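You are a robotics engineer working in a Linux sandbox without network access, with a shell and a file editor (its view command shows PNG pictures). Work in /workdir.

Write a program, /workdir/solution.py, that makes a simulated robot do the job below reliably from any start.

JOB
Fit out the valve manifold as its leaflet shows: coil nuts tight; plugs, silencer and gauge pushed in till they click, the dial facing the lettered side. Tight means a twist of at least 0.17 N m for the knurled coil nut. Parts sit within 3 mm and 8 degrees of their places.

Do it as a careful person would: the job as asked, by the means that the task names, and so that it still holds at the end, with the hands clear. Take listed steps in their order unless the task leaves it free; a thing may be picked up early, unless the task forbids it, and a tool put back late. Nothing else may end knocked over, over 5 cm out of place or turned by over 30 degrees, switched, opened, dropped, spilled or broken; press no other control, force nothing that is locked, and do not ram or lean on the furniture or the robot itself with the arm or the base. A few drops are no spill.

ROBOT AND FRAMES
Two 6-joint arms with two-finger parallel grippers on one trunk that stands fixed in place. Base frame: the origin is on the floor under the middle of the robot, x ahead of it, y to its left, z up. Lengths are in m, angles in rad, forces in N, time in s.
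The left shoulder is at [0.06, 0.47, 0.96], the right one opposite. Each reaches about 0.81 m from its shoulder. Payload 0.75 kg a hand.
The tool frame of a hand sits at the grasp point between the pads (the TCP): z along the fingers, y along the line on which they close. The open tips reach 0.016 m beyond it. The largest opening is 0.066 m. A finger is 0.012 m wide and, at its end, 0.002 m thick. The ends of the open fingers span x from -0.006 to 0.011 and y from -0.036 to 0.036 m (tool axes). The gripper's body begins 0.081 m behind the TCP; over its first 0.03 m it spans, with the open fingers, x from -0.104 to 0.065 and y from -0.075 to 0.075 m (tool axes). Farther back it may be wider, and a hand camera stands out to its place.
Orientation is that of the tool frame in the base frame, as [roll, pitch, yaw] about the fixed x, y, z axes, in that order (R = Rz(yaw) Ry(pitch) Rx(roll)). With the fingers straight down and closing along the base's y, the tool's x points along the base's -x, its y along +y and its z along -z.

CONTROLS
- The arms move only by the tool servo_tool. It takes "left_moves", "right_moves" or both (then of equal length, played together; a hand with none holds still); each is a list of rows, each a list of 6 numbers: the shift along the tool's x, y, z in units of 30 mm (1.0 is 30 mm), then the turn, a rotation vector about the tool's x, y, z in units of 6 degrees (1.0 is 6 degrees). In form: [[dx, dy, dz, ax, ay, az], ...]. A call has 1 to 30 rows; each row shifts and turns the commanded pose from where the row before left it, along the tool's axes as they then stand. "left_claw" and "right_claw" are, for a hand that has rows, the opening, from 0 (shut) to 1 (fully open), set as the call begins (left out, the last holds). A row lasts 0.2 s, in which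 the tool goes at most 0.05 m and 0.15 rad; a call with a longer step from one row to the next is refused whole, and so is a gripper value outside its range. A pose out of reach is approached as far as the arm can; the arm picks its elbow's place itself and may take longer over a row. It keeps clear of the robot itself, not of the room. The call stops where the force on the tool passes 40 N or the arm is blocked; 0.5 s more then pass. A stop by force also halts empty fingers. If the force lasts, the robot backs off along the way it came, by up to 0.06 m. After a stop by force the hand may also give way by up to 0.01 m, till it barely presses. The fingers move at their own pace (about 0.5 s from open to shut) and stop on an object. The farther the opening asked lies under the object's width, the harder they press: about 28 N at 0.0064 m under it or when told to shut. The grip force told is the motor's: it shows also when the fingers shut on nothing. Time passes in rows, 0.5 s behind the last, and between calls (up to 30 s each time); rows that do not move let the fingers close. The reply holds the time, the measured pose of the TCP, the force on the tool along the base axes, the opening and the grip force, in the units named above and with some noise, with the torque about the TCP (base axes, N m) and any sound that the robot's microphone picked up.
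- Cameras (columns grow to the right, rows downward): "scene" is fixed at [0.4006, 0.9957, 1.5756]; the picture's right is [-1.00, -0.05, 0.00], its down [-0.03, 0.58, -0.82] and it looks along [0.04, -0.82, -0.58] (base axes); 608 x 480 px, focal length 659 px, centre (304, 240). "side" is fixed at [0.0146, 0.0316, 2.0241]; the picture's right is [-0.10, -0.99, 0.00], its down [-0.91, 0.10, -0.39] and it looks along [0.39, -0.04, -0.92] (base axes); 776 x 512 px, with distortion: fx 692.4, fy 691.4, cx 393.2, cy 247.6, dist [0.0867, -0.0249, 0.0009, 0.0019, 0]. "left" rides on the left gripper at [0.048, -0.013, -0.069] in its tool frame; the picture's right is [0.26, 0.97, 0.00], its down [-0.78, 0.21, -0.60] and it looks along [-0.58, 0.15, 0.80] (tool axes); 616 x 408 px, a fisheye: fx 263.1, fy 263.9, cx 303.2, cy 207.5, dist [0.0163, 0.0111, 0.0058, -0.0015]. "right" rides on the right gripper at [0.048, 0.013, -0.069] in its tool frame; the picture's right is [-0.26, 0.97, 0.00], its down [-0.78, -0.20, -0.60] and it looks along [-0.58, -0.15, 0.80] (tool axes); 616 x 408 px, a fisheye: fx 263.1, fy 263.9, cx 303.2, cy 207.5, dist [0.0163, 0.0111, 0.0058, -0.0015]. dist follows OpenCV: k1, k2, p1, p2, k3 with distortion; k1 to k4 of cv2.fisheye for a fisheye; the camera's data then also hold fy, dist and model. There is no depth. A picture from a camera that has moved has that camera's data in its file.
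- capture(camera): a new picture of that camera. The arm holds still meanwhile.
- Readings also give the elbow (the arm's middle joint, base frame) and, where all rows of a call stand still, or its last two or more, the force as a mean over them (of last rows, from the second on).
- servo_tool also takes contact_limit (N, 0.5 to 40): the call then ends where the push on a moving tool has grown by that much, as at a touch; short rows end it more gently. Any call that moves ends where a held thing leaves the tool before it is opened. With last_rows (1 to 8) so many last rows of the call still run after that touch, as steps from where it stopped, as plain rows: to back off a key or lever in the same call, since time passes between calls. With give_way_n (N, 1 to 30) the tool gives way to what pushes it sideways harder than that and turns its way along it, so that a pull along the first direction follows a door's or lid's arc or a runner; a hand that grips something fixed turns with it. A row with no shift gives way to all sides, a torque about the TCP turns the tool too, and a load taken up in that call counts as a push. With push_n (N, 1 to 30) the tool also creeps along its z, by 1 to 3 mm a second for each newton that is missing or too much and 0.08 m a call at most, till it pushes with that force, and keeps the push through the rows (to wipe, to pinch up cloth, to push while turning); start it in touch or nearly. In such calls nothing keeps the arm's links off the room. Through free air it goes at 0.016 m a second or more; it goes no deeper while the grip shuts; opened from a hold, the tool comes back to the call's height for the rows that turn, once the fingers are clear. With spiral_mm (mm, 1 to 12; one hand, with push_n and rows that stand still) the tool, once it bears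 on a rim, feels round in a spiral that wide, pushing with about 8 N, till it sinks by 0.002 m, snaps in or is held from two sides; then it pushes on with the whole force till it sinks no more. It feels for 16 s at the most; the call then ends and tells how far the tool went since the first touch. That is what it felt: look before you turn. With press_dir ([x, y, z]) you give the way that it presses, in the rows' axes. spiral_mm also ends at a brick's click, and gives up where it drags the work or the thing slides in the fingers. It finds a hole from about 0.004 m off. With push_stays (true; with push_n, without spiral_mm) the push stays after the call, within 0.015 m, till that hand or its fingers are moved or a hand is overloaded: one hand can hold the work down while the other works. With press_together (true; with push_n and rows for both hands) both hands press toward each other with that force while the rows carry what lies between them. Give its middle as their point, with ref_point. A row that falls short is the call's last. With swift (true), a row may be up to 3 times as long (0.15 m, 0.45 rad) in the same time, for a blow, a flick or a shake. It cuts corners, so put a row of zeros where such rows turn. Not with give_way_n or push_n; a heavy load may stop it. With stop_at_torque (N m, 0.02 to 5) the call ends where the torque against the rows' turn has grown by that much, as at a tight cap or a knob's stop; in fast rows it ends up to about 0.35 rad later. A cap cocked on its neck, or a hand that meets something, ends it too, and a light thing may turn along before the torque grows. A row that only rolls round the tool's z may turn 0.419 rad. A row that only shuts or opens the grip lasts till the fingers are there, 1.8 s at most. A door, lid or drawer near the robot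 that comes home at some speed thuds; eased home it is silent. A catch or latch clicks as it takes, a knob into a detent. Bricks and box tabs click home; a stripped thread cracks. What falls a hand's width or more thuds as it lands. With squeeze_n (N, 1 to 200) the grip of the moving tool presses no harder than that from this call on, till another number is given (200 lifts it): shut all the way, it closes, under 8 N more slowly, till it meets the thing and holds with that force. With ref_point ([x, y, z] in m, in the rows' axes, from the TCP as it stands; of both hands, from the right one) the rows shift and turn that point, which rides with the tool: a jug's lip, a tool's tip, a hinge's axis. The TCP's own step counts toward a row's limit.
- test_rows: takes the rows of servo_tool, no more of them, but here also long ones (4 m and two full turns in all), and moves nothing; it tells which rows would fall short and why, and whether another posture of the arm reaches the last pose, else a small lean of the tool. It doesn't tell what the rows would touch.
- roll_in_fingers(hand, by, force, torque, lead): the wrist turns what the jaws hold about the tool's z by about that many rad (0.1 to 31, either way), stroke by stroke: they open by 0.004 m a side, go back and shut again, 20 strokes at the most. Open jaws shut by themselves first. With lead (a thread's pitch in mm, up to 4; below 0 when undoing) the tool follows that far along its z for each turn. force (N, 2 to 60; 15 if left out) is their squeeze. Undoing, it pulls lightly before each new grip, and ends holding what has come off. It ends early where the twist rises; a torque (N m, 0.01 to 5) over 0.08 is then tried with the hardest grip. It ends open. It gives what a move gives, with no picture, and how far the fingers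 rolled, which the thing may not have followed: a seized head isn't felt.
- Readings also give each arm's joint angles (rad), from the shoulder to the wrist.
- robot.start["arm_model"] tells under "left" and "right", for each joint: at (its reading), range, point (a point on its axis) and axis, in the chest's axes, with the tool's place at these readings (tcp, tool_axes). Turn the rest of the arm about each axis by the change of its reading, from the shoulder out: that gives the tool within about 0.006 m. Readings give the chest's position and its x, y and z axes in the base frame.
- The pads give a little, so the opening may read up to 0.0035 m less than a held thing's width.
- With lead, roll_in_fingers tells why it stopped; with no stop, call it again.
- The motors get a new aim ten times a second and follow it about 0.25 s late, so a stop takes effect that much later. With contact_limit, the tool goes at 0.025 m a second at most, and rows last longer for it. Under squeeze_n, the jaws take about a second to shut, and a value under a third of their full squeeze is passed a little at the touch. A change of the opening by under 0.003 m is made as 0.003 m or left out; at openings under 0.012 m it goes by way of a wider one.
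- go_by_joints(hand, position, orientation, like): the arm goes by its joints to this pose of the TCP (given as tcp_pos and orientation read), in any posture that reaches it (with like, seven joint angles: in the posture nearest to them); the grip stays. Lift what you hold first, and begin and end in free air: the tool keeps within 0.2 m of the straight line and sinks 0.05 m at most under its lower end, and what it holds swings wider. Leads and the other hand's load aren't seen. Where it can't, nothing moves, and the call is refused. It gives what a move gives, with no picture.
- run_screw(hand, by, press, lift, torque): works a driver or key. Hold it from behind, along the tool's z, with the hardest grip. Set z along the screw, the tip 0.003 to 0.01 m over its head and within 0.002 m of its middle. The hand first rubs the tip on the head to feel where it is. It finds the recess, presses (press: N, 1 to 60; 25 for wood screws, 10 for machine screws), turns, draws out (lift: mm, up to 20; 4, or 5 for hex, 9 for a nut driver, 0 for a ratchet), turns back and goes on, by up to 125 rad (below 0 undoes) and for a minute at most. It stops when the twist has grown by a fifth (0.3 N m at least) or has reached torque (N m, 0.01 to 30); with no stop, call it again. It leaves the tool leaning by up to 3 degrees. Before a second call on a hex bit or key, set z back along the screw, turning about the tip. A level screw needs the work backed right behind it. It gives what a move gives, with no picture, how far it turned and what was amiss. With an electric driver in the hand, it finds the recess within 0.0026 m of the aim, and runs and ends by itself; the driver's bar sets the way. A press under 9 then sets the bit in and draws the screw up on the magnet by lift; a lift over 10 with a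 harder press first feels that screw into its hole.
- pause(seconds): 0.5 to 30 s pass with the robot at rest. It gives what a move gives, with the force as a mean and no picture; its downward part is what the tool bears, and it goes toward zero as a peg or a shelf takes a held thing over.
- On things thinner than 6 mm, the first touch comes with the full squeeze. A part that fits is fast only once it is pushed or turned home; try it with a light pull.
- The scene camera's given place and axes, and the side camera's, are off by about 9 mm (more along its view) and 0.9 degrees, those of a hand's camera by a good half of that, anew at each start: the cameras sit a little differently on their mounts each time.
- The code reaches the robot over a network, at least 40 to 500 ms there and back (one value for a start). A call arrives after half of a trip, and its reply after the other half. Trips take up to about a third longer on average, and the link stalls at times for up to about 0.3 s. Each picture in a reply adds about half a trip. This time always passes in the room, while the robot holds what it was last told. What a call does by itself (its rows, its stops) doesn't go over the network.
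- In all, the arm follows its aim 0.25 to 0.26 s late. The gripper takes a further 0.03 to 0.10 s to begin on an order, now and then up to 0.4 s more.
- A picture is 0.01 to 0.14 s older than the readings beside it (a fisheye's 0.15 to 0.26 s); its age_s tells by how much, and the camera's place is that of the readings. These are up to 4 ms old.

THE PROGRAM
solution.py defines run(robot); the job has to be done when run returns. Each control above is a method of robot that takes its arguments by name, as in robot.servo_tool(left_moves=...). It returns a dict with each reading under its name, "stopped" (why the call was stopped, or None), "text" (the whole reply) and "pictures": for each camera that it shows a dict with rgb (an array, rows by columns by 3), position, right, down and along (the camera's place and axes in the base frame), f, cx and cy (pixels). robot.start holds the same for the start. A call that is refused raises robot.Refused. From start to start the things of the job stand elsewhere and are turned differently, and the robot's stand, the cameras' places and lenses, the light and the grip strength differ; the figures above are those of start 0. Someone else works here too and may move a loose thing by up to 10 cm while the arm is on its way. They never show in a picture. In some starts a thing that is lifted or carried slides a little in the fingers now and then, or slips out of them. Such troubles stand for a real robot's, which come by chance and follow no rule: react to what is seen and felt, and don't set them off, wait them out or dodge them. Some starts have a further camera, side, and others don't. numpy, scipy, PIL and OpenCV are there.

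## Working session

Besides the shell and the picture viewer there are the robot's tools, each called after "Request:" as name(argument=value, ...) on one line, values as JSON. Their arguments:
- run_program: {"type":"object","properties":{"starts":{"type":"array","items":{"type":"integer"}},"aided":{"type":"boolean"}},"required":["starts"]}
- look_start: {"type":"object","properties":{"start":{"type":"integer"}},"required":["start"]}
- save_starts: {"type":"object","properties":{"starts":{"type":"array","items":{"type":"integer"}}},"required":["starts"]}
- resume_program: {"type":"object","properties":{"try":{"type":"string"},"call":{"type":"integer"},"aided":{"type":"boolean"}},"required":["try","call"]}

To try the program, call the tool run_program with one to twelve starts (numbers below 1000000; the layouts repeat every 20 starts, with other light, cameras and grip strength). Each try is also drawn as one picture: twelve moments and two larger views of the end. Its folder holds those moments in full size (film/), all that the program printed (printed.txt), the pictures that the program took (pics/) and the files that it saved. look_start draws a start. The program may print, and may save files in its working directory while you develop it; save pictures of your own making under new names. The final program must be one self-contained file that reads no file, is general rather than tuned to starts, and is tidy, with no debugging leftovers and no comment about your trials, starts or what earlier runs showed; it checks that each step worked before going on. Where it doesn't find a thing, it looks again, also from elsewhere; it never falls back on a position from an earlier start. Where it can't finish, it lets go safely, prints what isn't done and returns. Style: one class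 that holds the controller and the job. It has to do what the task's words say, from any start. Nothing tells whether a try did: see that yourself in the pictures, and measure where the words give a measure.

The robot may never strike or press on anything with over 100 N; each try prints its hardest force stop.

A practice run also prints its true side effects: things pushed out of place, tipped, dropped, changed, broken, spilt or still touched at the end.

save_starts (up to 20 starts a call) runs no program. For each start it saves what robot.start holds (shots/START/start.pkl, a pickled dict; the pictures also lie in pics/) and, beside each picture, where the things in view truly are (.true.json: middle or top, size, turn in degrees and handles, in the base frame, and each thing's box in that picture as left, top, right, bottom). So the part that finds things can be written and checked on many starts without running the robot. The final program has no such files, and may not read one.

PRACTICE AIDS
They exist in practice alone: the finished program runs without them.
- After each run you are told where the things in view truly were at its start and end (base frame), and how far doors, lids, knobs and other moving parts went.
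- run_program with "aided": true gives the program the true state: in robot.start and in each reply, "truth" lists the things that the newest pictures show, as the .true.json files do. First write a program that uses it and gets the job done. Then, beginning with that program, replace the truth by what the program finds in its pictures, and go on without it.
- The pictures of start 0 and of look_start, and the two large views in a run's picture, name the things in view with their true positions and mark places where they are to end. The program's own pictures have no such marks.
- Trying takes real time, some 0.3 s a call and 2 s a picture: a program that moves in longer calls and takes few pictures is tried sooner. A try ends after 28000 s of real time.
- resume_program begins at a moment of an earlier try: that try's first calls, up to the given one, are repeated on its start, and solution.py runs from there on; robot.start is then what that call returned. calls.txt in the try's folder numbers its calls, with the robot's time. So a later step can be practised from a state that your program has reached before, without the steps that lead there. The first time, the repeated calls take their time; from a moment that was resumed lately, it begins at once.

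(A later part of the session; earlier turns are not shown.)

Request:
run_program(starts=[103,104,105,106,107,108,109,110,111,112,113,114])

```text
start 103: the program ran to its end; ended at 912 s after 463 calls; force stops 0; side effects: none; picture: runs/051_start103/film.png
truly, at the start (base frame, m): solenoid coil middle [0.572, 0.267, 0.766], turned -20.0 degrees; solenoid coil middle [0.577, 0.193, 0.766], turned -98.0 degrees; solenoid coil middle [0.571, 0.121, 0.766], turned -170.0 degrees; knurled coil nut middle [0.49, 0.26, 0.755], turned -90.0 degrees; knurled coil nut middle [0.49, 0.194, 0.755], turned -90.0 degrees; knurled coil nut middle [0.49, 0.128, 0.755], turned -90.0 degrees; pressure gauge middle [0.59, -0.21, 0.787], turned -90.0 degrees; blanking plug middle [0.52, -0.21, 0.772], turned -90.0 degrees; blanking plug middle [0.52, -0.29, 0.772], turned -90.0 degrees; bronze silencer middle [0.59, -0.29, 0.78], turned -90.0 degrees; valve kit board middle [0.52, -0.03, 0.754], turned -90.0 degrees; valve manifold middle [0.55, -0.03, 0.79], turned -90.0 degrees; fixed jaw middle [0.61, 0.898, 0.751], turned -92.0 degrees; fixed jaw middle [0.61, 0.542, 0.751], turned 92.0 degrees; sliding jaw middle [0.61, 0.962, 0.751], turned -92.0 degrees; sliding jaw middle [0.61, 0.478, 0.751], turned 92.0 degrees
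truly, at the end (base frame, m): solenoid coil middle [0.581, 0.023, 0.806], turned -90.0 degrees; solenoid coil middle [0.581, -0.034, 0.806], turned -90.0 degrees; solenoid coil middle [0.582, -0.089, 0.806], turned -89.0 degrees; knurled coil nut middle [0.574, 0.023, 0.832], turned -108.0 degrees; knurled coil nut middle [0.574, -0.033, 0.832], turned -43.0 degrees; knurled coil nut middle [0.574, -0.089, 0.832], turned 15.0 degrees; pressure gauge middle [0.522, 0.032, 0.82], turned -90.0 degrees; blanking plug middle [0.522, -0.016, 0.805], turned -78.0 degrees; blanking plug middle [0.522, -0.058, 0.805], turned -57.0 degrees; bronze silencer middle [0.522, -0.1, 0.813], turned -75.0 degrees; sliding jaw middle [0.61, 0.478, 0.751], turned 92.0 degrees; fixed jaw middle [0.61, 0.542, 0.751], turned 92.0 degrees; clamping knob middle [0.697, 0.458, 0.758], turned -90.0 degrees; aluminium billet middle [0.701, 0.54, 0.757], turned 2.0 degrees

start 104: the program ran to its end; ended at 888 s after 449 calls; force stops 1, the hardest at 46 N; side effects: none; picture: runs/051_start104/film.png
truly, at the start (base frame, m): solenoid coil middle [0.572, 0.267, 0.766], turned -20.0 degrees; solenoid coil middle [0.577, 0.193, 0.766], turned -98.0 degrees; solenoid coil middle [0.571, 0.121, 0.766], turned -170.0 degrees; knurled coil nut middle [0.49, 0.26, 0.755], turned -90.0 degrees; knurled coil nut middle [0.49, 0.194, 0.755], turned -90.0 degrees; knurled coil nut middle [0.49, 0.128, 0.755], turned -90.0 degrees; pressure gauge middle [0.59, -0.21, 0.787], turned -90.0 degrees; blanking plug middle [0.52, -0.21, 0.772], turned -90.0 degrees; blanking plug middle [0.52, -0.29, 0.772], turned -90.0 degrees; bronze silencer middle [0.59, -0.29, 0.78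], turned -90.0 degrees; valve kit board middle [0.52, -0.03, 0.754], turned -90.0 degrees; valve manifold middle [0.55, -0.03, 0.79], turned -90.0 degrees; sliding jaw middle [0.61, 0.478, 0.751], turned 92.0 degrees
truly, at the end (base frame, m): solenoid coil middle [0.572, 0.024, 0.806], turned -88.0 degrees; solenoid coil middle [0.574, -0.031, 0.806], turned -88.0 degrees; solenoid coil middle [0.577, -0.087, 0.806], turned -87.0 degrees; knurled coil nut middle [0.565, 0.025, 0.832], turned -127.0 degrees; knurled coil nut middle [0.567, -0.031, 0.832], turned 29.0 degrees; knurled coil nut middle [0.569, -0.087, 0.832], turned 19.0 degrees; pressure gauge middle [0.513, 0.033, 0.82], turned -88.0 degrees; blanking plug middle [0.515, -0.015, 0.805], turned -75.0 degrees; blanking plug middle [0.516, -0.057, 0.805], turned -59.0 degrees; bronze silencer middle [0.518, -0.099, 0.813], turned -69.0 degrees; sliding jaw middle [0.61, 0.478, 0.751], turned 92.0 degrees; fixed jaw middle [0.61, 0.542, 0.751], turned 92.0 degrees; clamping knob middle [0.697, 0.458, 0.758], turned -90.0 degrees; aluminium billet middle [0.701, 0.54, 0.757], turned 2.0 degrees

start 105: the program ran to its end; ended at 846 s after 455 calls; force stops 1, the hardest at 49 N; side effects: none; picture: runs/051_start105/film.png
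truly, at the start (base frame, m): solenoid coil middle [0.572, 0.267, 0.766], turned -20.0 degrees; solenoid coil middle [0.577, 0.193, 0.766], turned -98.0 degrees; solenoid coil middle [0.571, 0.121, 0.766], turned -170.0 degrees; knurled coil nut middle [0.49, 0.26, 0.755], turned -90.0 degrees; knurled coil nut middle [0.49, 0.194, 0.755], turned -90.0 degrees; knurled coil nut middle [0.49, 0.128, 0.755], turned -90.0 degrees; pressure gauge middle [0.59, -0.21, 0.787], turned -90.0 degrees; blanking plug middle [0.52, -0.21, 0.772], turned -90.0 degrees; blanking plug middle [0.52, -0.29, 0.772], turned -90.0 degrees; bronze silencer middle [0.59, -0.29, 0.78], turned -90.0 degrees; valve kit board middle [0.52, -0.03, 0.754], turned -90.0 degrees; valve manifold middle [0.55, -0.03, 0.79], turned -90.0 degrees
truly, at the end (base frame, m): solenoid coil middle [0.578, 0.027, 0.806], turned -89.0 degrees; solenoid coil middle [0.578, -0.029, 0.806], turned -89.0 degrees; solenoid coil middle [0.58, -0.085, 0.806], turned -89.0 degrees; knurled coil nut middle [0.571, 0.027, 0.832], turned -108.0 degrees; knurled coil nut middle [0.572, -0.029, 0.832], turned -19.0 degrees; knurled coil nut middle [0.572, -0.085, 0.832], turned 26.0 degrees; pressure gauge middle [0.519, 0.037, 0.82], turned -89.0 degrees; blanking plug middle [0.52, -0.011, 0.805], turned -75.0 degrees; blanking plug middle [0.52, -0.053, 0.805], turned -59.0 degrees; bronze silencer middle [0.521, -0.095, 0.813], turned -84.0 degrees; sliding jaw middle [0.61, 0.478, 0.751], turned 92.0 degrees; fixed jaw middle [0.61, 0.542, 0.751], turned 92.0 degrees; clamping knob middle [0.697, 0.458, 0.758], turned -90.0 degrees; aluminium billet middle [0.701, 0.54, 0.757], turned 2.0 degrees

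start 106: the program ran to its end; ended at 1831 s after 773 calls; force stops 2, the hardest at 40 N; side effects: none; picture: runs/051_start106/film.png
truly, at the start (base frame, m): solenoid coil middle [0.572, 0.267, 0.766], turned -20.0 degrees; solenoid coil middle [0.577, 0.193, 0.766], turned -98.0 degrees; solenoid coil middle [0.571, 0.121, 0.766], turned -170.0 degrees; knurled coil nut middle [0.49, 0.26, 0.755], turned -90.0 degrees; knurled coil nut middle [0.49, 0.194, 0.755], turned -90.0 degrees; knurled coil nut middle [0.49, 0.128, 0.755], turned -90.0 degrees; pressure gauge middle [0.59, -0.21, 0.787], turned -90.0 degrees; blanking plug middle [0.52, -0.21, 0.772], turned -90.0 degrees; blanking plug middle [0.52, -0.29, 0.772], turned -90.0 degrees; bronze silencer middle [0.59, -0.29, 0.78], turned -90.0 degrees; valve manifold middle [0.55, -0.03, 0.79], turned -90.0 degrees; valve kit board middle [0.52, -0.03, 0.754], turned -90.0 degrees
truly, at the end (base frame, m): solenoid coil middle [0.558, 0.016, 0.806], turned -91.0 degrees; solenoid coil middle [0.558, -0.04, 0.806], turned -90.0 degrees; solenoid coil middle [0.558, -0.096, 0.806], turned -90.0 degrees; knurled coil nut middle [0.551, -0.04, 0.832], turned 130.0 degrees; knurled coil nut middle [0.552, -0.096, 0.832], turned 149.0 degrees; knurled coil nut middle [0.421, -0.315, 0.755], turned 49.0 degrees; pressure gauge middle [0.591, -0.21, 0.787], turned -90.0 degrees; blanking plug middle [0.521, -0.21, 0.772], turned -90.0 degrees; blanking plug middle [0.521, -0.29, 0.772], turned -90.0 degrees; bronze silencer middle [0.591, -0.29, 0.78], turned -90.0 degrees; sliding jaw middle [0.61, 0.478, 0.751], turned 92.0 degrees; fixed jaw middle [0.61, 0.542, 0.751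], turned 92.0 degrees; clamping knob middle [0.697, 0.458, 0.758], turned -90.0 degrees; aluminium billet middle [0.701, 0.54, 0.757], turned 2.0 degrees
fitting the coil nut 1: the coil nut isn't on its thread
fitting the coil nut 3: the left hand sees none
fitting the coil nut 3: the fingers didn't get round the coil nut
fitting the coil nut 3: the coil nut isn't where it was
fitting the coil nut 3: the coil nut slipped out of the fingers
Given up: fitting the coil nut 3 doesn't succeed
Not done: coil nut 3
Not done: plug in port A
Not done: plug in port B
Not done: silencer in port R
Not done: gauge in port P

start 107: the program ran to its end; ended at 960 s after 486 calls; force stops 0; side effects: none; picture: runs/051_start107/film.png
truly, at the start (base frame, m): solenoid coil middle [0.572, 0.267, 0.766], turned -20.0 degrees; solenoid coil middle [0.577, 0.193, 0.766], turned -98.0 degrees; solenoid coil middle [0.571, 0.121, 0.766], turned -170.0 degrees; knurled coil nut middle [0.49, 0.26, 0.755], turned -90.0 degrees; knurled coil nut middle [0.49, 0.194, 0.755], turned -90.0 degrees; knurled coil nut middle [0.49, 0.128, 0.755], turned -90.0 degrees; pressure gauge middle [0.59, -0.21, 0.787], turned -90.0 degrees; blanking plug middle [0.52, -0.21, 0.772], turned -90.0 degrees; blanking plug middle [0.52, -0.29, 0.772], turned -90.0 degrees; bronze silencer middle [0.59, -0.29, 0.78], turned -90.0 degrees; valve manifold middle [0.55, -0.03, 0.79], turned -90.0 degrees; valve kit board middle [0.52, -0.03, 0.754], turned -90.0 degrees
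truly, at the end (base frame, m): solenoid coil middle [0.586, 0.019, 0.806], turned -93.0 degrees; solenoid coil middle [0.584, -0.037, 0.806], turned -93.0 degrees; solenoid coil middle [0.582, -0.093, 0.806], turned -92.0 degrees; knurled coil nut middle [0.579, 0.019, 0.832], turned -142.0 degrees; knurled coil nut middle [0.577, -0.036, 0.832], turned -31.0 degrees; knurled coil nut middle [0.574, -0.092, 0.832], turned 21.0 degrees; pressure gauge middle [0.528, 0.032, 0.82], turned -93.0 degrees; blanking plug middle [0.526, -0.016, 0.805], turned -75.0 degrees; blanking plug middle [0.524, -0.058, 0.805], turned -63.0 degrees; bronze silencer middle [0.522, -0.1, 0.813], turned -62.0 degrees; sliding jaw middle [0.61, 0.478, 0.751], turned 92.0 degrees; fixed jaw middle [0.61, 0.542, 0.751], turned 92.0 degrees; clamping knob middle [0.697, 0.458, 0.758], turned -90.0 degrees; aluminium billet middle [0.701, 0.54, 0.757], turned 2.0 degrees
fitting the plug in port B: the plug doesn't go on

start 108: the program ran to its end; ended at 924 s after 430 calls; force stops 1, the hardest at 47 N; side effects: none; picture: runs/051_start108/film.png
truly, at the start (base frame, m): solenoid coil middle [0.572, 0.267, 0.766], turned -20.0 degrees; solenoid coil middle [0.577, 0.193, 0.766], turned -98.0 degrees; solenoid coil middle [0.571, 0.121, 0.766], turned -170.0 degrees; knurled coil nut middle [0.49, 0.26, 0.755], turned -90.0 degrees; knurled coil nut middle [0.49, 0.194, 0.755], turned -90.0 degrees; knurled coil nut middle [0.49, 0.128, 0.755], turned -90.0 degrees; pressure gauge middle [0.59, -0.21, 0.787], turned -90.0 degrees; blanking plug middle [0.52, -0.21, 0.772], turned -90.0 degrees; blanking plug middle [0.52, -0.29, 0.772], turned -90.0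 degrees; bronze silencer middle [0.59, -0.29, 0.78], turned -90.0 degrees; valve kit board middle [0.52, -0.03, 0.754], turned -90.0 degrees; valve manifold middle [0.55, -0.03, 0.79], turned -90.0 degrees
truly, at the end (base frame, m): solenoid coil middle [0.579, 0.025, 0.806], turned -90.0 degrees; solenoid coil middle [0.579, -0.031, 0.806], turned -88.0 degrees; solenoid coil middle [0.58, -0.087, 0.806], turned -90.0 degrees; knurled coil nut middle [0.572, 0.025, 0.832], turned -110.0 degrees; knurled coil nut middle [0.573, -0.031, 0.832], turned 15.0 degrees; knurled coil nut middle [0.573, -0.087, 0.832], turned 19.0 degrees; pressure gauge middle [0.52, 0.035, 0.82], turned -90.0 degrees; blanking plug middle [0.52, -0.013, 0.805], turned -75.0 degrees; blanking plug middle [0.521, -0.055, 0.805], turned -57.0 degrees; bronze silencer middle [0.521, -0.097, 0.813], turned -74.0 degrees; sliding jaw middle [0.61, 0.478, 0.751], turned 92.0 degrees; fixed jaw middle [0.61, 0.542, 0.751], turned 92.0 degrees; clamping knob middle [0.697, 0.458, 0.758], turned -90.0 degrees; aluminium billet middle [0.701, 0.54, 0.757], turned 2.0 degrees

start 109: the program ran to its end; ended at 875 s after 413 calls; force stops 0; side effects: none; picture: runs/051_start109/film.png
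truly, at the start (base frame, m): solenoid coil middle [0.572, 0.267, 0.766], turned -20.0 degrees; solenoid coil middle [0.577, 0.193, 0.766], turned -98.0 degrees; solenoid coil middle [0.571, 0.121, 0.766], turned -170.0 degrees; knurled coil nut middle [0.49, 0.26, 0.755], turned -90.0 degrees; knurled coil nut middle [0.49, 0.194, 0.755], turned -90.0 degrees; knurled coil nut middle [0.49, 0.128, 0.755], turned -90.0 degrees; pressure gauge middle [0.59, -0.21, 0.787], turned -90.0 degrees; blanking plug middle [0.52, -0.21, 0.772], turned -90.0 degrees; blanking plug middle [0.52, -0.29, 0.772], turned -90.0 degrees; bronze silencer middle [0.59, -0.29, 0.78], turned -90.0 degrees; valve manifold middle [0.55, -0.03, 0.79], turned -90.0 degrees
truly, at the end (base frame, m): solenoid coil middle [0.581, 0.017, 0.806], turned -92.0 degrees; solenoid coil middle [0.579, -0.039, 0.806], turned -92.0 degrees; solenoid coil middle [0.578, -0.095, 0.806], turned -92.0 degrees; knurled coil nut middle [0.575, 0.018, 0.832], turned -111.0 degrees; knurled coil nut middle [0.573, -0.038, 0.832], turned -24.0 degrees; knurled coil nut middle [0.571, -0.094, 0.832], turned 22.0 degrees; pressure gauge middle [0.523, 0.03, 0.82], turned -92.0 degrees; blanking plug middle [0.521, -0.018, 0.805], turned -62.0 degrees; blanking plug middle [0.52, -0.06, 0.805], turned -76.0 degrees; bronze silencer middle [0.518, -0.102, 0.813], turned -74.0 degrees; sliding jaw middle [0.61, 0.478, 0.751], turned 92.0 degrees; fixed jaw middle [0.61, 0.542, 0.751], turned 92.0 degrees; clamping knob middle [0.697, 0.458, 0.758], turned -90.0 degrees; aluminium billet middle [0.701, 0.54, 0.757], turned 2.0 degrees

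start 110: the program ran to its end; ended at 858 s after 424 calls; force stops 0; side effects: none; picture: runs/051_start110/film.png
truly, at the start (base frame, m): solenoid coil middle [0.572, 0.267, 0.766], turned -20.0 degrees; solenoid coil middle [0.577, 0.193, 0.766], turned -98.0 degrees; solenoid coil middle [0.571, 0.121, 0.766], turned -170.0 degrees; knurled coil nut middle [0.49, 0.26, 0.755], turned -90.0 degrees; knurled coil nut middle [0.49, 0.194, 0.755], turned -90.0 degrees; knurled coil nut middle [0.49, 0.128, 0.755], turned -90.0 degrees; pressure gauge middle [0.59, -0.21, 0.787], turned -90.0 degrees; blanking plug middle [0.52, -0.21, 0.772], turned -90.0 degrees; blanking plug middle [0.52, -0.29, 0.772], turned -90.0 degrees; bronze silencer middle [0.59, -0.29, 0.78], turned -90.0 degrees; valve manifold middle [0.55, -0.03, 0.79], turned -90.0 degrees; valve kit board middle [0.52, -0.03, 0.754], turned -90.0 degrees
truly, at the end (base frame, m): solenoid coil middle [0.58, 0.026, 0.806], turned -89.0 degrees; solenoid coil middle [0.58, -0.031, 0.806], turned -89.0 degrees; solenoid coil middle [0.58, -0.086, 0.806], turned -90.0 degrees; knurled coil nut middle [0.572, 0.026, 0.832], turned -143.0 degrees; knurled coil nut middle [0.573, -0.03, 0.832], turned -6.0 degrees; knurled coil nut middle [0.573, -0.086, 0.832], turned 22.0 degrees; pressure gauge middle [0.52, 0.035, 0.82], turned -89.0 degrees; blanking plug middle [0.521, -0.013, 0.805], turned -76.0 degrees; blanking plug middle [0.521, -0.055, 0.805], turned -59.0 degrees; bronze silencer middle [0.521, -0.097, 0.813], turned -87.0 degrees; sliding jaw middle [0.61, 0.478, 0.751], turned 92.0 degrees; fixed jaw middle [0.61, 0.542, 0.751], turned 92.0 degrees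; clamping knob middle [0.697, 0.458, 0.758], turned -90.0 degrees; aluminium billet middle [0.701, 0.54, 0.757], turned 2.0 degrees

start 111: the program ran to its end; ended at 847 s after 446 calls; force stops 1, the hardest at 40 N; side effects: none; picture: runs/051_start111/film.png
truly, at the start (base frame, m): solenoid coil middle [0.572, 0.267, 0.766], turned -20.0 degrees; solenoid coil middle [0.577, 0.193, 0.766], turned -98.0 degrees; solenoid coil middle [0.571, 0.121, 0.766], turned -170.0 degrees; knurled coil nut middle [0.49, 0.26, 0.755], turned -90.0 degrees; knurled coil nut middle [0.49, 0.194, 0.755], turned -90.0 degrees; knurled coil nut middle [0.49, 0.128, 0.755], turned -90.0 degrees; pressure gauge middle [0.59, -0.21, 0.787], turned -90.0 degrees; blanking plug middle [0.52, -0.21, 0.772], turned -90.0 degrees; blanking plug middle [0.52, -0.29, 0.772], turned -90.0 degrees; bronze silencer middle [0.59, -0.29, 0.78], turned -90.0 degrees; valve manifold middle [0.55, -0.03, 0.79], turned -90.0 degrees; valve kit board middle [0.52, -0.03, 0.754], turned -90.0 degrees
truly, at the end (base frame, m): solenoid coil middle [0.581, 0.02, 0.806], turned -92.0 degrees; solenoid coil middle [0.579, -0.036, 0.806], turned -93.0 degrees; solenoid coil middle [0.577, -0.092, 0.806], turned -92.0 degrees; knurled coil nut middle [0.575, 0.02, 0.832], turned -113.0 degrees; knurled coil nut middle [0.572, -0.036, 0.832], turned -10.0 degrees; knurled coil nut middle [0.57, -0.092, 0.832], turned 20.0 degrees; pressure gauge middle [0.523, 0.033, 0.82], turned -93.0 degrees; blanking plug middle [0.521, -0.015, 0.805], turned -77.0 degrees; blanking plug middle [0.519, -0.057, 0.805], turned -78.0 degrees; bronze silencer middle [0.517,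 -0.099, 0.813], turned -75.0 degrees; sliding jaw middle [0.61, 0.478, 0.751], turned 92.0 degrees; fixed jaw middle [0.61, 0.542, 0.751], turned 92.0 degrees; clamping knob middle [0.697, 0.458, 0.758], turned -90.0 degrees; aluminium billet middle [0.701, 0.54, 0.757], turned 2.0 degrees

start 112: the program ran to its end; ended at 995 s after 469 calls; force stops 1, the hardest at 40 N; side effects: none; picture: runs/051_start112/film.png
truly, at the start (base frame, m): solenoid coil middle [0.572, 0.267, 0.766], turned -20.0 degrees; solenoid coil middle [0.577, 0.193, 0.766], turned -98.0 degrees; solenoid coil middle [0.571, 0.121, 0.766], turned -170.0 degrees; knurled coil nut middle [0.49, 0.26, 0.755], turned -90.0 degrees; knurled coil nut middle [0.49, 0.194, 0.755], turned -90.0 degrees; knurled coil nut middle [0.49, 0.128, 0.755], turned -90.0 degrees; pressure gauge middle [0.59, -0.21, 0.787], turned -90.0 degrees; blanking plug middle [0.52, -0.21, 0.772], turned -90.0 degrees; blanking plug middle [0.52, -0.29, 0.772], turned -90.0 degrees; bronze silencer middle [0.59, -0.29, 0.78], turned -90.0 degrees
truly, at the end (base frame, m): solenoid coil middle [0.58, 0.026, 0.806], turned -89.0 degrees; solenoid coil middle [0.581, -0.03, 0.806], turned -89.0 degrees; solenoid coil middle [0.581, -0.086, 0.806], turned -90.0 degrees; knurled coil nut middle [0.574, 0.026, 0.832], turned -143.0 degrees; knurled coil nut middle [0.574, -0.03, 0.832], turned -12.0 degrees; knurled coil nut middle [0.574, -0.086, 0.832], turned 24.0 degrees; pressure gauge middle [0.522, 0.035, 0.82], turned -90.0 degrees; blanking plug middle [0.522, -0.013, 0.805], turned -75.0 degrees; blanking plug middle [0.522, -0.055, 0.805], turned -59.0 degrees; bronze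 silencer middle [0.522, -0.097, 0.813], turned -71.0 degrees; sliding jaw middle [0.61, 0.478, 0.751], turned 92.0 degrees; fixed jaw middle [0.61, 0.542, 0.751], turned 92.0 degrees; clamping knob middle [0.697, 0.458, 0.758], turned -90.0 degrees; aluminium billet middle [0.701, 0.54, 0.757], turned 2.0 degrees
fitting the coil 3: the coil isn't where it was

start 113: the program ran to its end; ended at 1015 s after 502 calls; force stops 3, the hardest at 47 N; side effects: none; picture: runs/051_start113/film.png
truly, at the start (base frame, m): solenoid coil middle [0.572, 0.267, 0.766], turned -20.0 degrees; solenoid coil middle [0.577, 0.193, 0.766], turned -98.0 degrees; solenoid coil middle [0.571, 0.121, 0.766], turned -170.0 degrees; knurled coil nut middle [0.49, 0.26, 0.755], turned -90.0 degrees; knurled coil nut middle [0.49, 0.194, 0.755], turned -90.0 degrees; knurled coil nut middle [0.49, 0.128, 0.755], turned -90.0 degrees; pressure gauge middle [0.59, -0.21, 0.787], turned -90.0 degrees; blanking plug middle [0.52, -0.21, 0.772], turned -90.0 degrees; blanking plug middle [0.52, -0.29, 0.772], turned -90.0 degrees; bronze silencer middle [0.59, -0.29, 0.78], turned -90.0 degrees; valve kit board middle [0.52, -0.03, 0.754], turned -90.0 degrees; valve manifold middle [0.55, -0.03, 0.79], turned -90.0 degrees
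truly, at the end (base frame, m): solenoid coil middle [0.565, 0.023, 0.806], turned -89.0 degrees; solenoid coil middle [0.567, -0.032, 0.806], turned -87.0 degrees; solenoid coil middle [0.568, -0.089, 0.806], turned -90.0 degrees; knurled coil nut middle [0.558, 0.023, 0.832], turned -120.0 degrees; knurled coil nut middle [0.561, -0.089, 0.832], turned 12.0 degrees; knurled coil nut middle [0.56, -0.033, 0.832], turned -63.0 degrees; pressure gauge middle [0.506, 0.032, 0.82], turned -89.0 degrees; blanking plug middle [0.507, -0.016, 0.805], turned -59.0 degrees; blanking plug middle [0.508, -0.058, 0.805], turned -75.0 degrees; bronze silencer middle [0.509, -0.1, 0.813], turned -72.0 degrees; sliding jaw middle [0.61, 0.478, 0.751], turned 92.0 degrees; fixed jaw middle [0.61, 0.542, 0.751], turned 92.0 degrees; clamping knob middle [0.697, 0.458, 0.758], turned -90.0 degrees; aluminium billet middle [0.701, 0.54, 0.757], turned 2.0 degrees
fitting the coil nut 1: the coil nut isn't on its thread

start 114: the program ran to its end; ended at 1105 s after 499 calls; force stops 0; side effects: none; picture: runs/051_start114/film.png
truly, at the start (base frame, m): solenoid coil middle [0.572, 0.267, 0.766], turned -20.0 degrees; solenoid coil middle [0.577, 0.193, 0.766], turned -98.0 degrees; solenoid coil middle [0.571, 0.121, 0.766], turned -170.0 degrees; knurled coil nut middle [0.49, 0.26, 0.755], turned -90.0 degrees; knurled coil nut middle [0.49, 0.194, 0.755], turned -90.0 degrees; knurled coil nut middle [0.49, 0.128, 0.755], turned -90.0 degrees; pressure gauge middle [0.59, -0.21, 0.787], turned -90.0 degrees; blanking plug middle [0.52, -0.21, 0.772], turned -90.0 degrees; blanking plug middle [0.52, -0.29, 0.772], turned -90.0 degrees; bronze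 silencer middle [0.59, -0.29, 0.78], turned -90.0 degrees; valve manifold middle [0.55, -0.03, 0.79], turned -90.0 degrees; valve kit board middle [0.52, -0.03, 0.754], turned -90.0 degrees
truly, at the end (base frame, m): solenoid coil middle [0.584, 0.019, 0.806], turned -92.0 degrees; solenoid coil middle [0.583, -0.037, 0.806], turned -92.0 degrees; solenoid coil middle [0.581, -0.093, 0.806], turned -92.0 degrees; knurled coil nut middle [0.578, 0.019, 0.832], turned -118.0 degrees; knurled coil nut middle [0.576, -0.037, 0.832], turned -87.0 degrees; knurled coil nut middle [0.574, -0.093, 0.832], turned 24.0 degrees; pressure gauge middle [0.526, 0.031, 0.82], turned -93.0 degrees; blanking plug middle [0.525, -0.017, 0.805], turned -77.0 degrees; blanking plug middle [0.523, -0.059, 0.805], turned -61.0 degrees; bronze silencer middle [0.521, -0.101, 0.813], turned -73.0 degrees
fitting the coil 3: the coil slipped out of the fingers
fitting the coil nut 2: the coil nut lies the other way round
fitting the coil nut 2: the coil nut slipped out of the fingers
fitting the coil nut 2: the coil nut isn't where it was
```

View /workdir/runs/051_start106/film.png

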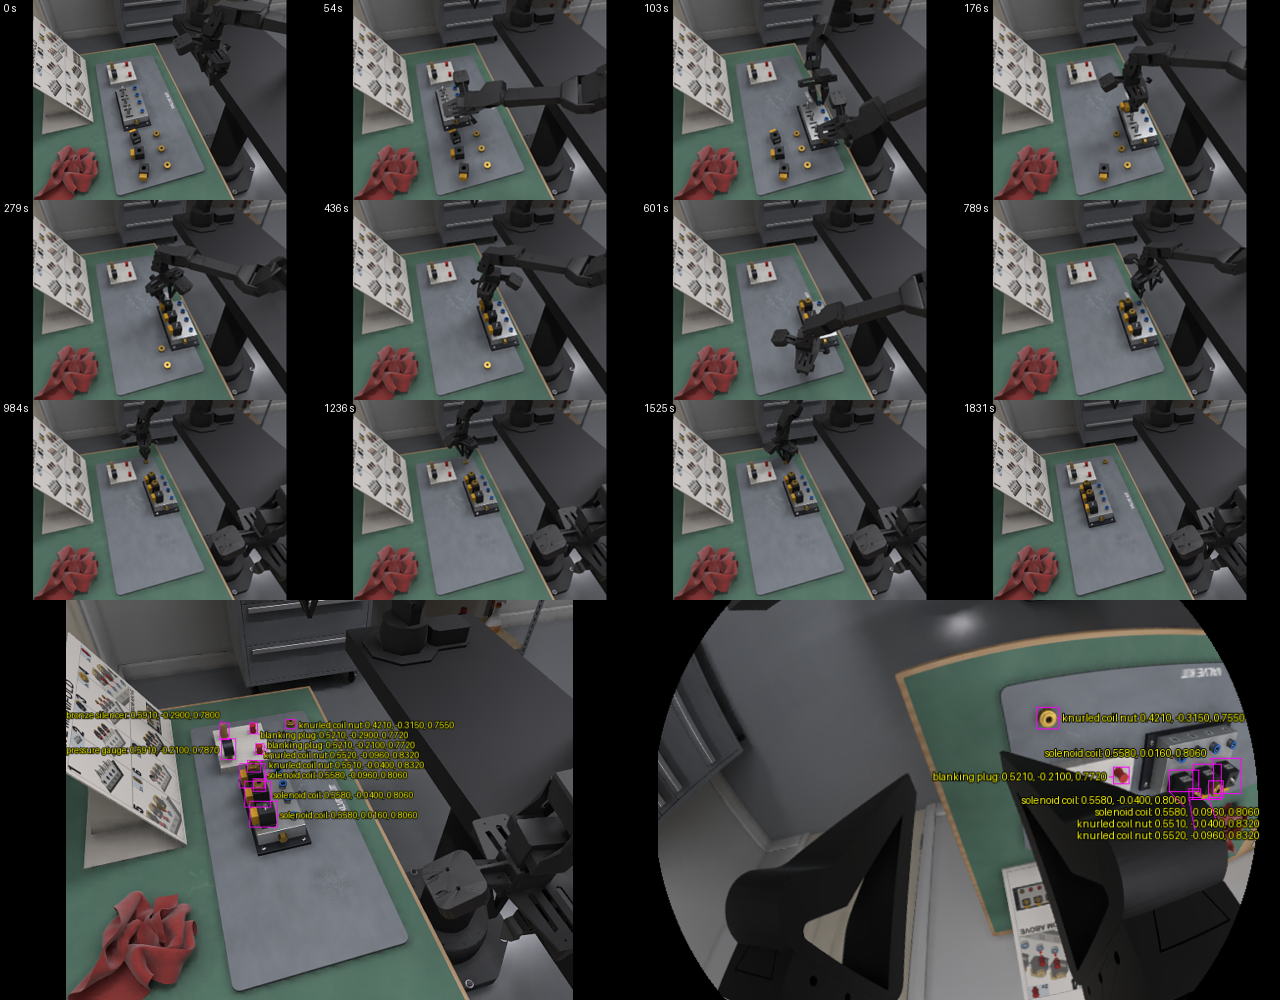

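```bash
cd /workdir/runs/051_start106; ls; ls pics | wc -l; cat printed.txt; sed -n 130,175p calls.txt | cut -c1-220
```

```text
calls.txt
film
film.png
pics
printed.txt
solution.py
450
fitting the coil nut 1: the coil nut isn't on its thread
fitting the coil nut 3: the left hand sees none
fitting the coil nut 3: the fingers didn't get round the coil nut
fitting the coil nut 3: the coil nut isn't where it was
fitting the coil nut 3: the coil nut slipped out of the fingers
Given up: fitting the coil nut 3 doesn't succeed
Not done: coil nut 3
Not done: plug in port A
Not done: plug in port B
Not done: silencer in port R
Not done: gauge in port P
130 253.3 s servo_tool
131 254.8 s servo_tool
132 256.5 s servo_tool
133 262.6 s servo_tool
134 262.9 s capture
135 264.7 s servo_tool
136 264.9 s capture
137 266.6 s servo_tool
138 268.5 s servo_tool
139 270.7 s servo_tool
140 272.6 s servo_tool
141 273.7 s servo_tool
142 275.0 s servo_tool
143 278.8 s servo_tool
144 280.2 s servo_tool
145 281.7 s servo_tool
146 282.7 s servo_tool
147 283.7 s servo_tool
148 285.0 s servo_tool
149 286.6 s servo_tool
150 286.8 s capture
151 292.5 s servo_tool
152 292.6 s capture
153 296.3 s servo_tool
154 296.4 s capture
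155 302.1 s servo_tool
156 302.2 s capture
157 304.8 s servo_tool
158 304.9 s capture
159 309.0 s servo_tool
160 309.1 s capture
161 314.0 s servo_tool
162 314.1 s capture
163 319.1 s servo_tool
164 319.2 s capture
165 324.0 s servo_tool
166 324.1 s capture
167 326.5 s servo_tool
168 326.6 s capture
169 330.8 s servo_tool
170 330.9 s capture
171 334.9 s servo_tool
172 335.0 s capture
173 340.0 s servo_tool
174 340.1 s capture
175 344.3 s servo_tool
```

```bash
cd /workdir/dev; cat job1.py; sed -n 1,160p job2.py
```

```text
    # ------------------------------------------------------------ finding the manifold

    def viewpoints(self, arm, centre):
        """Tool poses from which the hand's camera has a place on the mat in view."""
        toward, side = bearing(arm, centre), np.sign(arm.points[0, 1])
        for back, across, height, yaw, lean in ((0.09, 0, 0.19, 0, 18), (0.15, 0.06, 0.15, -35, 5),
                                                (0.06, -0.05, 0.17, 30, 25), (0.07, 0, 0.15, 0, 25)):
            for more in np.arange(0, 0.3, 0.02):
                pose = frame(centre + turn([0, 0, toward]) @ [-back - more, across * side, height],
                             hand_axes(toward + side * yaw * DEG, lean * DEG + more))
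                if self.joints_for(arm, pose, margin=0.2) is not None:
                    yield pose
                    break

    def survey(self, arm):
        """Look at the manifold from several sides, to learn the errors of the arm and its camera."""
        sights = 0
        for pose in self.viewpoints(arm, self.state[12:15].copy()):
            self.travel(arm, pose)
            view = self.look(arm)
            self.learn_mount(arm, view)
            sights += self.see_manifold(arm, view) is not None
        self.park(arm)
        if sights < 2:
            raise Trouble("the %s hand's camera doesn't find the manifold" % arm.name)

    def sight_manifold(self, arm):
        """The manifold as the hand sees it from here, or else from higher up."""
        seen = self.see_manifold(arm, self.look(arm))
        for pose in self.viewpoints(arm, self.state[12:15].copy()) if seen is None else ():
            self.travel(arm, pose)
            if self.see_manifold(arm, self.look(arm)) is not None:
                return None
        if seen is None:
            raise Trouble("the manifold is not to be seen")
        return seen

    def park(self, arm):
        goal = frame([0.36, np.sign(arm.points[0, 1]) * 0.42, self.state[14] + PARKED], DOWN)
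        if np.linalg.norm((goal - self.pose(arm))[:3, 3]) > 30 * MM:
            self.travel(arm, goal)

    # ------------------------------------------------------------ sliding the manifold

    def expect_manifold(self, pose):
        """The manifold has been moved, to about this pose."""
        self.state[[12, 13, 15]] = pose[0, 3], pose[1, 3], heading(pose)
        self.doubt += np.diag(np.r_[np.zeros(12), 0.02, 0.02, 0.0005, 0.1] ** 2)

    def haul(self, start, end, shares):
        """Take the manifold from one pose to another, leading the soft joints by the pull that it takes."""
        holds = [inverse(start) @ self.pose(arm) for arm in self.arms]
        way, swing = (end - start)[:2, 3], wrap(heading(end) - heading(start))
        force = SLIDING_FORCE + 0.2 * len(self.fitted())
        pulls = [np.r_[share * force * unit(way), LIFT] for share in shares]
        count = int(np.linalg.norm(way) / 0.02) + 1
        for share in np.r_[0, 1:count + 1, count] / count:
            place = upright(start[:3, 3] + np.r_[share * way, 0], heading(start) + share * swing)
            plans, rates = [], []
            for arm, hold, pull in zip(self.arms, holds, pulls):
                joints = self.reach(arm, place @ hold)
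                motion, (low, high) = forward(arm, joints)[1], play(arm, joints)
                lead = np.where(np.linalg.solve(motion, np.r_[way, 0, 0, 0, 0]) > 0, high, low)
                aim = joints + lead + SOFTNESS * (pull @ motion[:3])
                plans.append((arm, np.linspace(arm.aim, aim, 8)[1:]))
                rates.append(motion[:3])
                arm.straining = True
            if self.drive(*plans)["stopped"]:
                break
            for arm, hold, pull, rate in zip(self.arms, holds, pulls, rates):
                if share == 0:
                    hold[:3, 3] = (inverse(start) @ self.pose(arm))[:3, 3]
                miss = (place @ hold - self.pose(arm))[:3, 3]
                pull[:2] += 0.6 * np.linalg.solve((rate * SOFTNESS @ rate.T)[:2, :2] + 0.5 * MM * np.eye(2), miss[:2])
                pull[:2] /= max(1, np.linalg.norm(pull[:2]) / (1.6 * force))
                pull[2] = np.clip(LIFT + 0.5 * miss[2] / MM, 0, 2 * LIFT)
                self.note('   miss', miss * 1000, 'pull', pull)
        for arm in self.arms:
            arm.straining = False
        self.drive(*[(arm, np.linspace(arm.aim, arm.joints + play(arm, arm.joints).mean(0), 4)[1:])
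                     for arm in self.arms])
        shift = np.mean([self.pose(arm) - start @ hold for arm, hold in zip(self.arms, holds)], 0)[:3, 3]
        self.expect_manifold(frame(shift) @ start)

    def hover(self, arm, hold):
        """Bring the hand before a place on the manifold. Returns the manifold as the hand sees it."""
        for _ in range(4):
            goal = self.manifold() @ hold @ frame((0, 0, -40 * MM))
            if np.linalg.norm((goal - self.pose(arm))[:3, 3]) > 15 * MM:
                self.travel(arm, goal)
            seen = self.sight_manifold(arm)
            if seen is not None and np.linalg.norm((seen @ hold - self.pose(arm))[:3, 3]) < 60 * MM:
                return seen
        raise Trouble("the %s hand can't get to the manifold" % arm.name)

    def lies_at(self, goal, within):
        miss = step_of(inverse(goal) @ self.manifold())
        self.note('slide miss', miss * 1000)
        return np.linalg.norm(miss[:2]) < within and abs(miss[5]) < within / 0.12

    def slide_manifold(self, *goals, pushing=False):
        """Slide the manifold through these poses with both hands: by the fitting at either end,
        or pushing with the fingers astride its two near corners."""
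        if pushing:
            opening, within = 24 * MM, NEAR_HOME
            holds = [frame(np.array([-68, 25, 36]) * MM, hand_axes(-30 * DEG, 33 * DEG)),
                     frame(np.array([-52, -91, 38]) * MM, hand_axes(45 * DEG, 20 * DEG))]
        else:
            opening, within = 34 * MM, 11 * MM
            holds = [frame(np.array([x, y + side * 3, 60]) * MM, hand_axes(-side * np.pi / 2, 35 * DEG))
                     for (x, y, _), side in ((PORTS["P"], 1), (PORTS["R"], -1))]
        for arm in self.arms:
            self.park(arm)
        goals = list(goals)
        for _ in range(5):
            sights = []
            for arm, hold in zip(self.arms, holds):
                self.grip(arm, opening)
                sights.append(self.hover(arm, hold))
                if self.lies_at(goals[-1], within):
                    return
            for arm, hold, seen in zip(self.arms, holds, sights):
                self.go(arm, seen @ hold @ frame((0, 0, -15 * MM)), seen @ hold, stride=0.008)
                if not pushing:
                    self.grip(arm, 0)
            while pushing or all(12 * MM < arm.opening < 23 * MM for arm in self.arms):
                self.haul(self.manifold(), goals[0], (1.2, 0.8) if pushing else (1, 1))
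                if len(goals) == 1 or np.linalg.norm((goals[0] - self.manifold())[:2, 3]) > 15 * MM:
                    break
                goals.pop(0)
            for arm in self.arms:
                self.grip(arm, 36 * MM)
            for arm in self.arms:
                self.go(arm, self.pose(arm) @ frame((0, 0, -40 * MM)))
        raise Trouble("the manifold doesn't slide to its place")

    # ------------------------------------------------------------ finding the parts

    def missing(self, kind):
        """How many parts of this kind are neither fitted nor known to lie somewhere."""
        return kind.count - sum(thing.kind is kind for thing in self.fitted() + self.loose)

    def lose(self, part):
        """Forget a loose part: it has to be found anew, beginning where it was."""
        self.loose = [other for other in self.loose if other is not part]
        self.lost_at = part.pose[:3, 3]

    def surface(self, point):
        """The height of what a part would lie on there."""
        x, y, _ = np.abs(apply(inverse(self.manifold()), point)) / MM
        if x < 48 and y < 88:
            return self.state[14] + BLOCK_TOP * MM
        on_holder = self.holder_spots and np.all((point > np.min(self.holder_spots, 0) - HOLDER_RIM)[:2]
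                                                 & (point < np.max(self.holder_spots, 0) + HOLDER_RIM)[:2])
        return self.state[14] + (PLUG.waits if on_holder else 0)

    def spots(self, view, kind, covers, fallen):
        """Where parts of this kind may be, by colour and size: the points on which they would rest."""
        eye, spots = view.pose[:3, 3], []
        middle = kind.radius if fallen else max(kind.height - kind.radius, kind.height / 2)
        for sight in likely_sights(view, kind, self.state[14] + middle + PLUG.waits, covers):
            for level in self.state[14] + np.array([BLOCK_TOP * MM, PLUG.waits, 0] if fallen else [kind.waits]):
                point = eye + sight * (level + middle - eye[2]) / sight[2]
                if self.surface(point) > level - 5 * MM:
                    break
            in_sight = not hidden(covers, np.zeros(3), apply(inverse(view.pose), [point]), 1.0 * MM)[0]
            if in_sight and np.all(np.abs((point - self.home[:3, 3])[:2] - WORK_AREA[0]) < WORK_AREA[1]):
                spots.append(point - middle * UP)
        return spots

    def keep_part(self, view, covers, kind, fit, examined=False):
        """Keep a fit that is good and isn't of a known part. Returns whether it was kept."""
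        self.note('spot', kind.name, fit.pose[:3, 3] * 1000, tilt(fit.pose) / DEG, fit.support, getattr(fit, 'like', 0), fit.count)
        new = all(np.linalg.norm((fit.pose - part.pose)[:3, 3]) > 12 * MM for part in self.loose)
        possible = (lowest(kind.shape, fit.pose) > self.state[14] - 18 * MM
                    and clearance(moved(kind.shape, fit.pose), moved(self.body, self.manifold())) > -7 * MM)
        if fit.support > 0.7 and new and possible and self.missing(kind) > 0:
            upended = not kind.tube and tilt(fit.pose) > 135 * DEG  # that only counts if its markings say so
            pose = right_way_round(view, kind, fit.pose @ kind.flip if upended else fit.pose, covers)
            self.loose.append(loose_part(kind, pose, disturbed=self.taken[kind.name] > 0, examined=examined))
            return True
        return False

    def spot_standing(self, view, kind):
        """Note the parts of this kind that a picture shows standing as the kit has them."""
        for spot in self.spots(view, kind, self.covers(view), fallen=False)[:6]:
            if self.missing(kind) > 0:
                guesses = [upright(spot, yaw) for yaw in YAWS[:1 if kind.round else None]]
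                covers = self.covers(view)
                fit = fit_part(view, kind.shape, guesses, (15, 15, 2), (1, 1, 15), covers)
                if self.keep_part(view, covers, kind, fit) and kind.tube and not self.taken[kind.name]:
                    self.holder_spots.append(fit.pose[:3, 3])

    def peer_at(self, arm, top, yaws, leans):
        """Bring the open hand over a point, facing it along the handiest of these headings. Returns whether it can."""
        obstacles = self.obstacles()
        tools = [frame(top + turn([0, 0, yaw]) @ [-0.08 * np.tan(lean), 0, 60 * MM], hand_axes(yaw, lean))
                 for yaw in yaws for lean in np.array(leans) * DEG]
        cost, tool = min(((self.ease(arm, tool, OPEN, obstacles), tool) for tool in tools), key=lambda pair: pair[0])
        if np.isfinite(cost):
            self.travel(arm, tool, OPEN)
        return np.isfinite(cost)

    def spot_fallen(self, arm, kind, spot):
        """Look closely at a spot for a part of this kind, however it may stand or lie."""
        if self.peer_at(arm, spot + kind.height * UP, YAWS[::2], (0, 20, 35)):
            view = self.look(arm)
            covers, missing = self.covers(view), self.missing(kind)
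            if kind.tube:
                self.spot_standing(view, kind)
            nearby = [other for other in self.spots(view, kind, covers, fallen=True)
                      if np.linalg.norm(other - spot) < 45 * MM]
            for foot in nearby[:2]:
                if self.missing(kind) == missing:
                    fit = fit_fallen(view, kind, foot, covers)
                    self.note_fit(kind.name, view, kind.whole, inverse(view.pose) @ fit.pose, covers, fit)
                    self.keep_part(view, covers, kind, fit, examined=True)

    def find_part(self, arm, kind):
        """The nearest loose part of this kind, or None. While some are missing, the hand looks over the mat."""
        side, examined = np.sign(arm.points[0, 1]), []
        places = [self.home[:3, 3] + (x, side * y, 0) for x, y in ((0, 0.22), (-0.1, 0.28), (0.08, 0.2), (0, 0.08))]
        places.insert(1, self.state[12:15].copy())
        if self.lost_at is not None:
            places.insert(0, np.r_[self.lost_at[:2], self.state[14]])
        lookouts = [pose for poses in zip(*[self.viewpoints(arm, place) for place in places]) for pose in poses]
        for index, pose in enumerate(lookouts[:14]):
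            if self.missing(kind) > 0:
                self.travel(arm, pose, OPEN)
                view = self.look(arm)
                for other in (PLUG, SILENCER, GAUGE) if kind.tube else (COIL, NUT):
                    if other.tube or not self.taken[other.name]:
                        self.spot_standing(view, other)
                if index or self.taken[kind.name]:
                    for spot in self.spots(view, kind, self.covers(view), fallen=True)[:3]:
                        fresh = sum(np.linalg.norm(spot - other) < 15 * MM for other in examined) < 2
                        if self.missing(kind) > 0 and fresh and len(examined) < 10:
                            examined.append(spot)
                            self.spot_fallen(arm, kind, spot)
        self.lost_at = None
        return min((part for part in self.loose if part.kind is kind), default=None,
                   key=lambda part: np.linalg.norm(part.pose[:2, 3] - self.state[12:14]))

    def sight_part(self, arm, part):
        """Look at a loose part from close by. Returns whether it is still there."""
        view, kind = self.look(arm), part.kind
        covers = self.covers(view, part)
        standing = abs(part.pose[2, 2]) > np.cos(4 * DEG)
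        shape = kind.shape if standing else kind.whole
        fit = fit_part(view, shape, [part.pose], (6, 6, 3), (0.7, 0.7, 6) if standing else (3, 3, 6), covers,
                       radius=24, alike=0.25)
        self.note_fit(kind.name, view, shape, inverse(view.pose) @ fit.pose, covers, fit)
        if fit.support > 0.55:
            pose = untwisted(fit.pose, part.pose) if kind.round else fit.pose
            part.pose = right_way_round(view, kind, pose, covers)
            if part.pose is not pose:
                raise Trouble("the %s lies the other way round" % kind.name)
        return fit.support > 0.55

    def sight_held(self, arm, view):
        """Find how the part sits in the fingers. It may have slid along them, or turned between them."""
        kind, held = arm.held.kind, arm.held
        from_tool = Record(**{**vars(view), "pose": inverse(arm.mount)})
        guesses = [frame((0, 0, depth * MM)) @ held.pose for depth in (0, 5)]
        fit = fit_part(from_tool, kind.whole, guesses, (3, 0.4, 3), (0.5, 4, 0.5), view.covers, radius=16,
                       alike=0.25)
        self.note_fit('held ' + kind.name, view, kind.whole, arm.mount @ fit.pose, view.covers, fit)
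        self.note('   held change', step_of(inverse(held.pose) @ fit.pose) / np.repeat([MM, DEG], 3))
        if fit.support > 0.5:
            held.pose = fit.pose
        dial = kind is GAUGE and needle(from_tool, held.pose, view.covers)
        if dial and dial.found:
            self.note('   needle', step_of(inverse(held.pose) @ dial.pose)[3] / DEG)
            held.pose = dial.pose

    def sight_seat(self, arm, seat):
        """The pose of the part in a seat, relative to the seat; None if it shows none from any side."""
        kind, top = seat.kind, apply(self.manifold() @ seat.pose, seat.kind.height * UP)
        for swing in (None, 0, 50, -50, 100):
            if swing is not None and not self.peer_at(arm, top, [self.state[15] + swing * DEG], (20, 35)):
                continue
            view = self.look(arm)
            seen = self.see_manifold(arm, view)
            place = (self.manifold() if seen is None else seen) @ seat.pose
            covers = self.covers(view)
            guesses = [raised(place, share * kind.meets) @ upright((0, 0, 0), yaw) for share in (0, 0.3, 0.8)
                       for yaw in YAWS[:1 if kind.round else None:2]]
            fit = fit_part(view, kind.shape, guesses, (0.5, 0.5, 5), (1.5, 1.5, 12), covers)
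            if fit.support < 0.55 and kind.round:
                guesses = [raised(place, kind.meets) @ frame(axes=turn(turn([0, 0, yaw]) @ [lean * DEG, 0, 0]))
                           for yaw in YAWS[::3] for lean in (12, 25)]
                fit = fit_part(view, kind.shape, guesses, (2, 2, 4), (8, 8, 1), covers)
            self.note_fit('seated ' + kind.name, view, kind.shape, inverse(view.pose) @ fit.pose, covers, fit)
            self.note('SEATED', seat.name, step_of(inverse(place) @ fit.pose) / np.repeat([MM, DEG], 3))
            found = inverse(place) @ fit.pose
```

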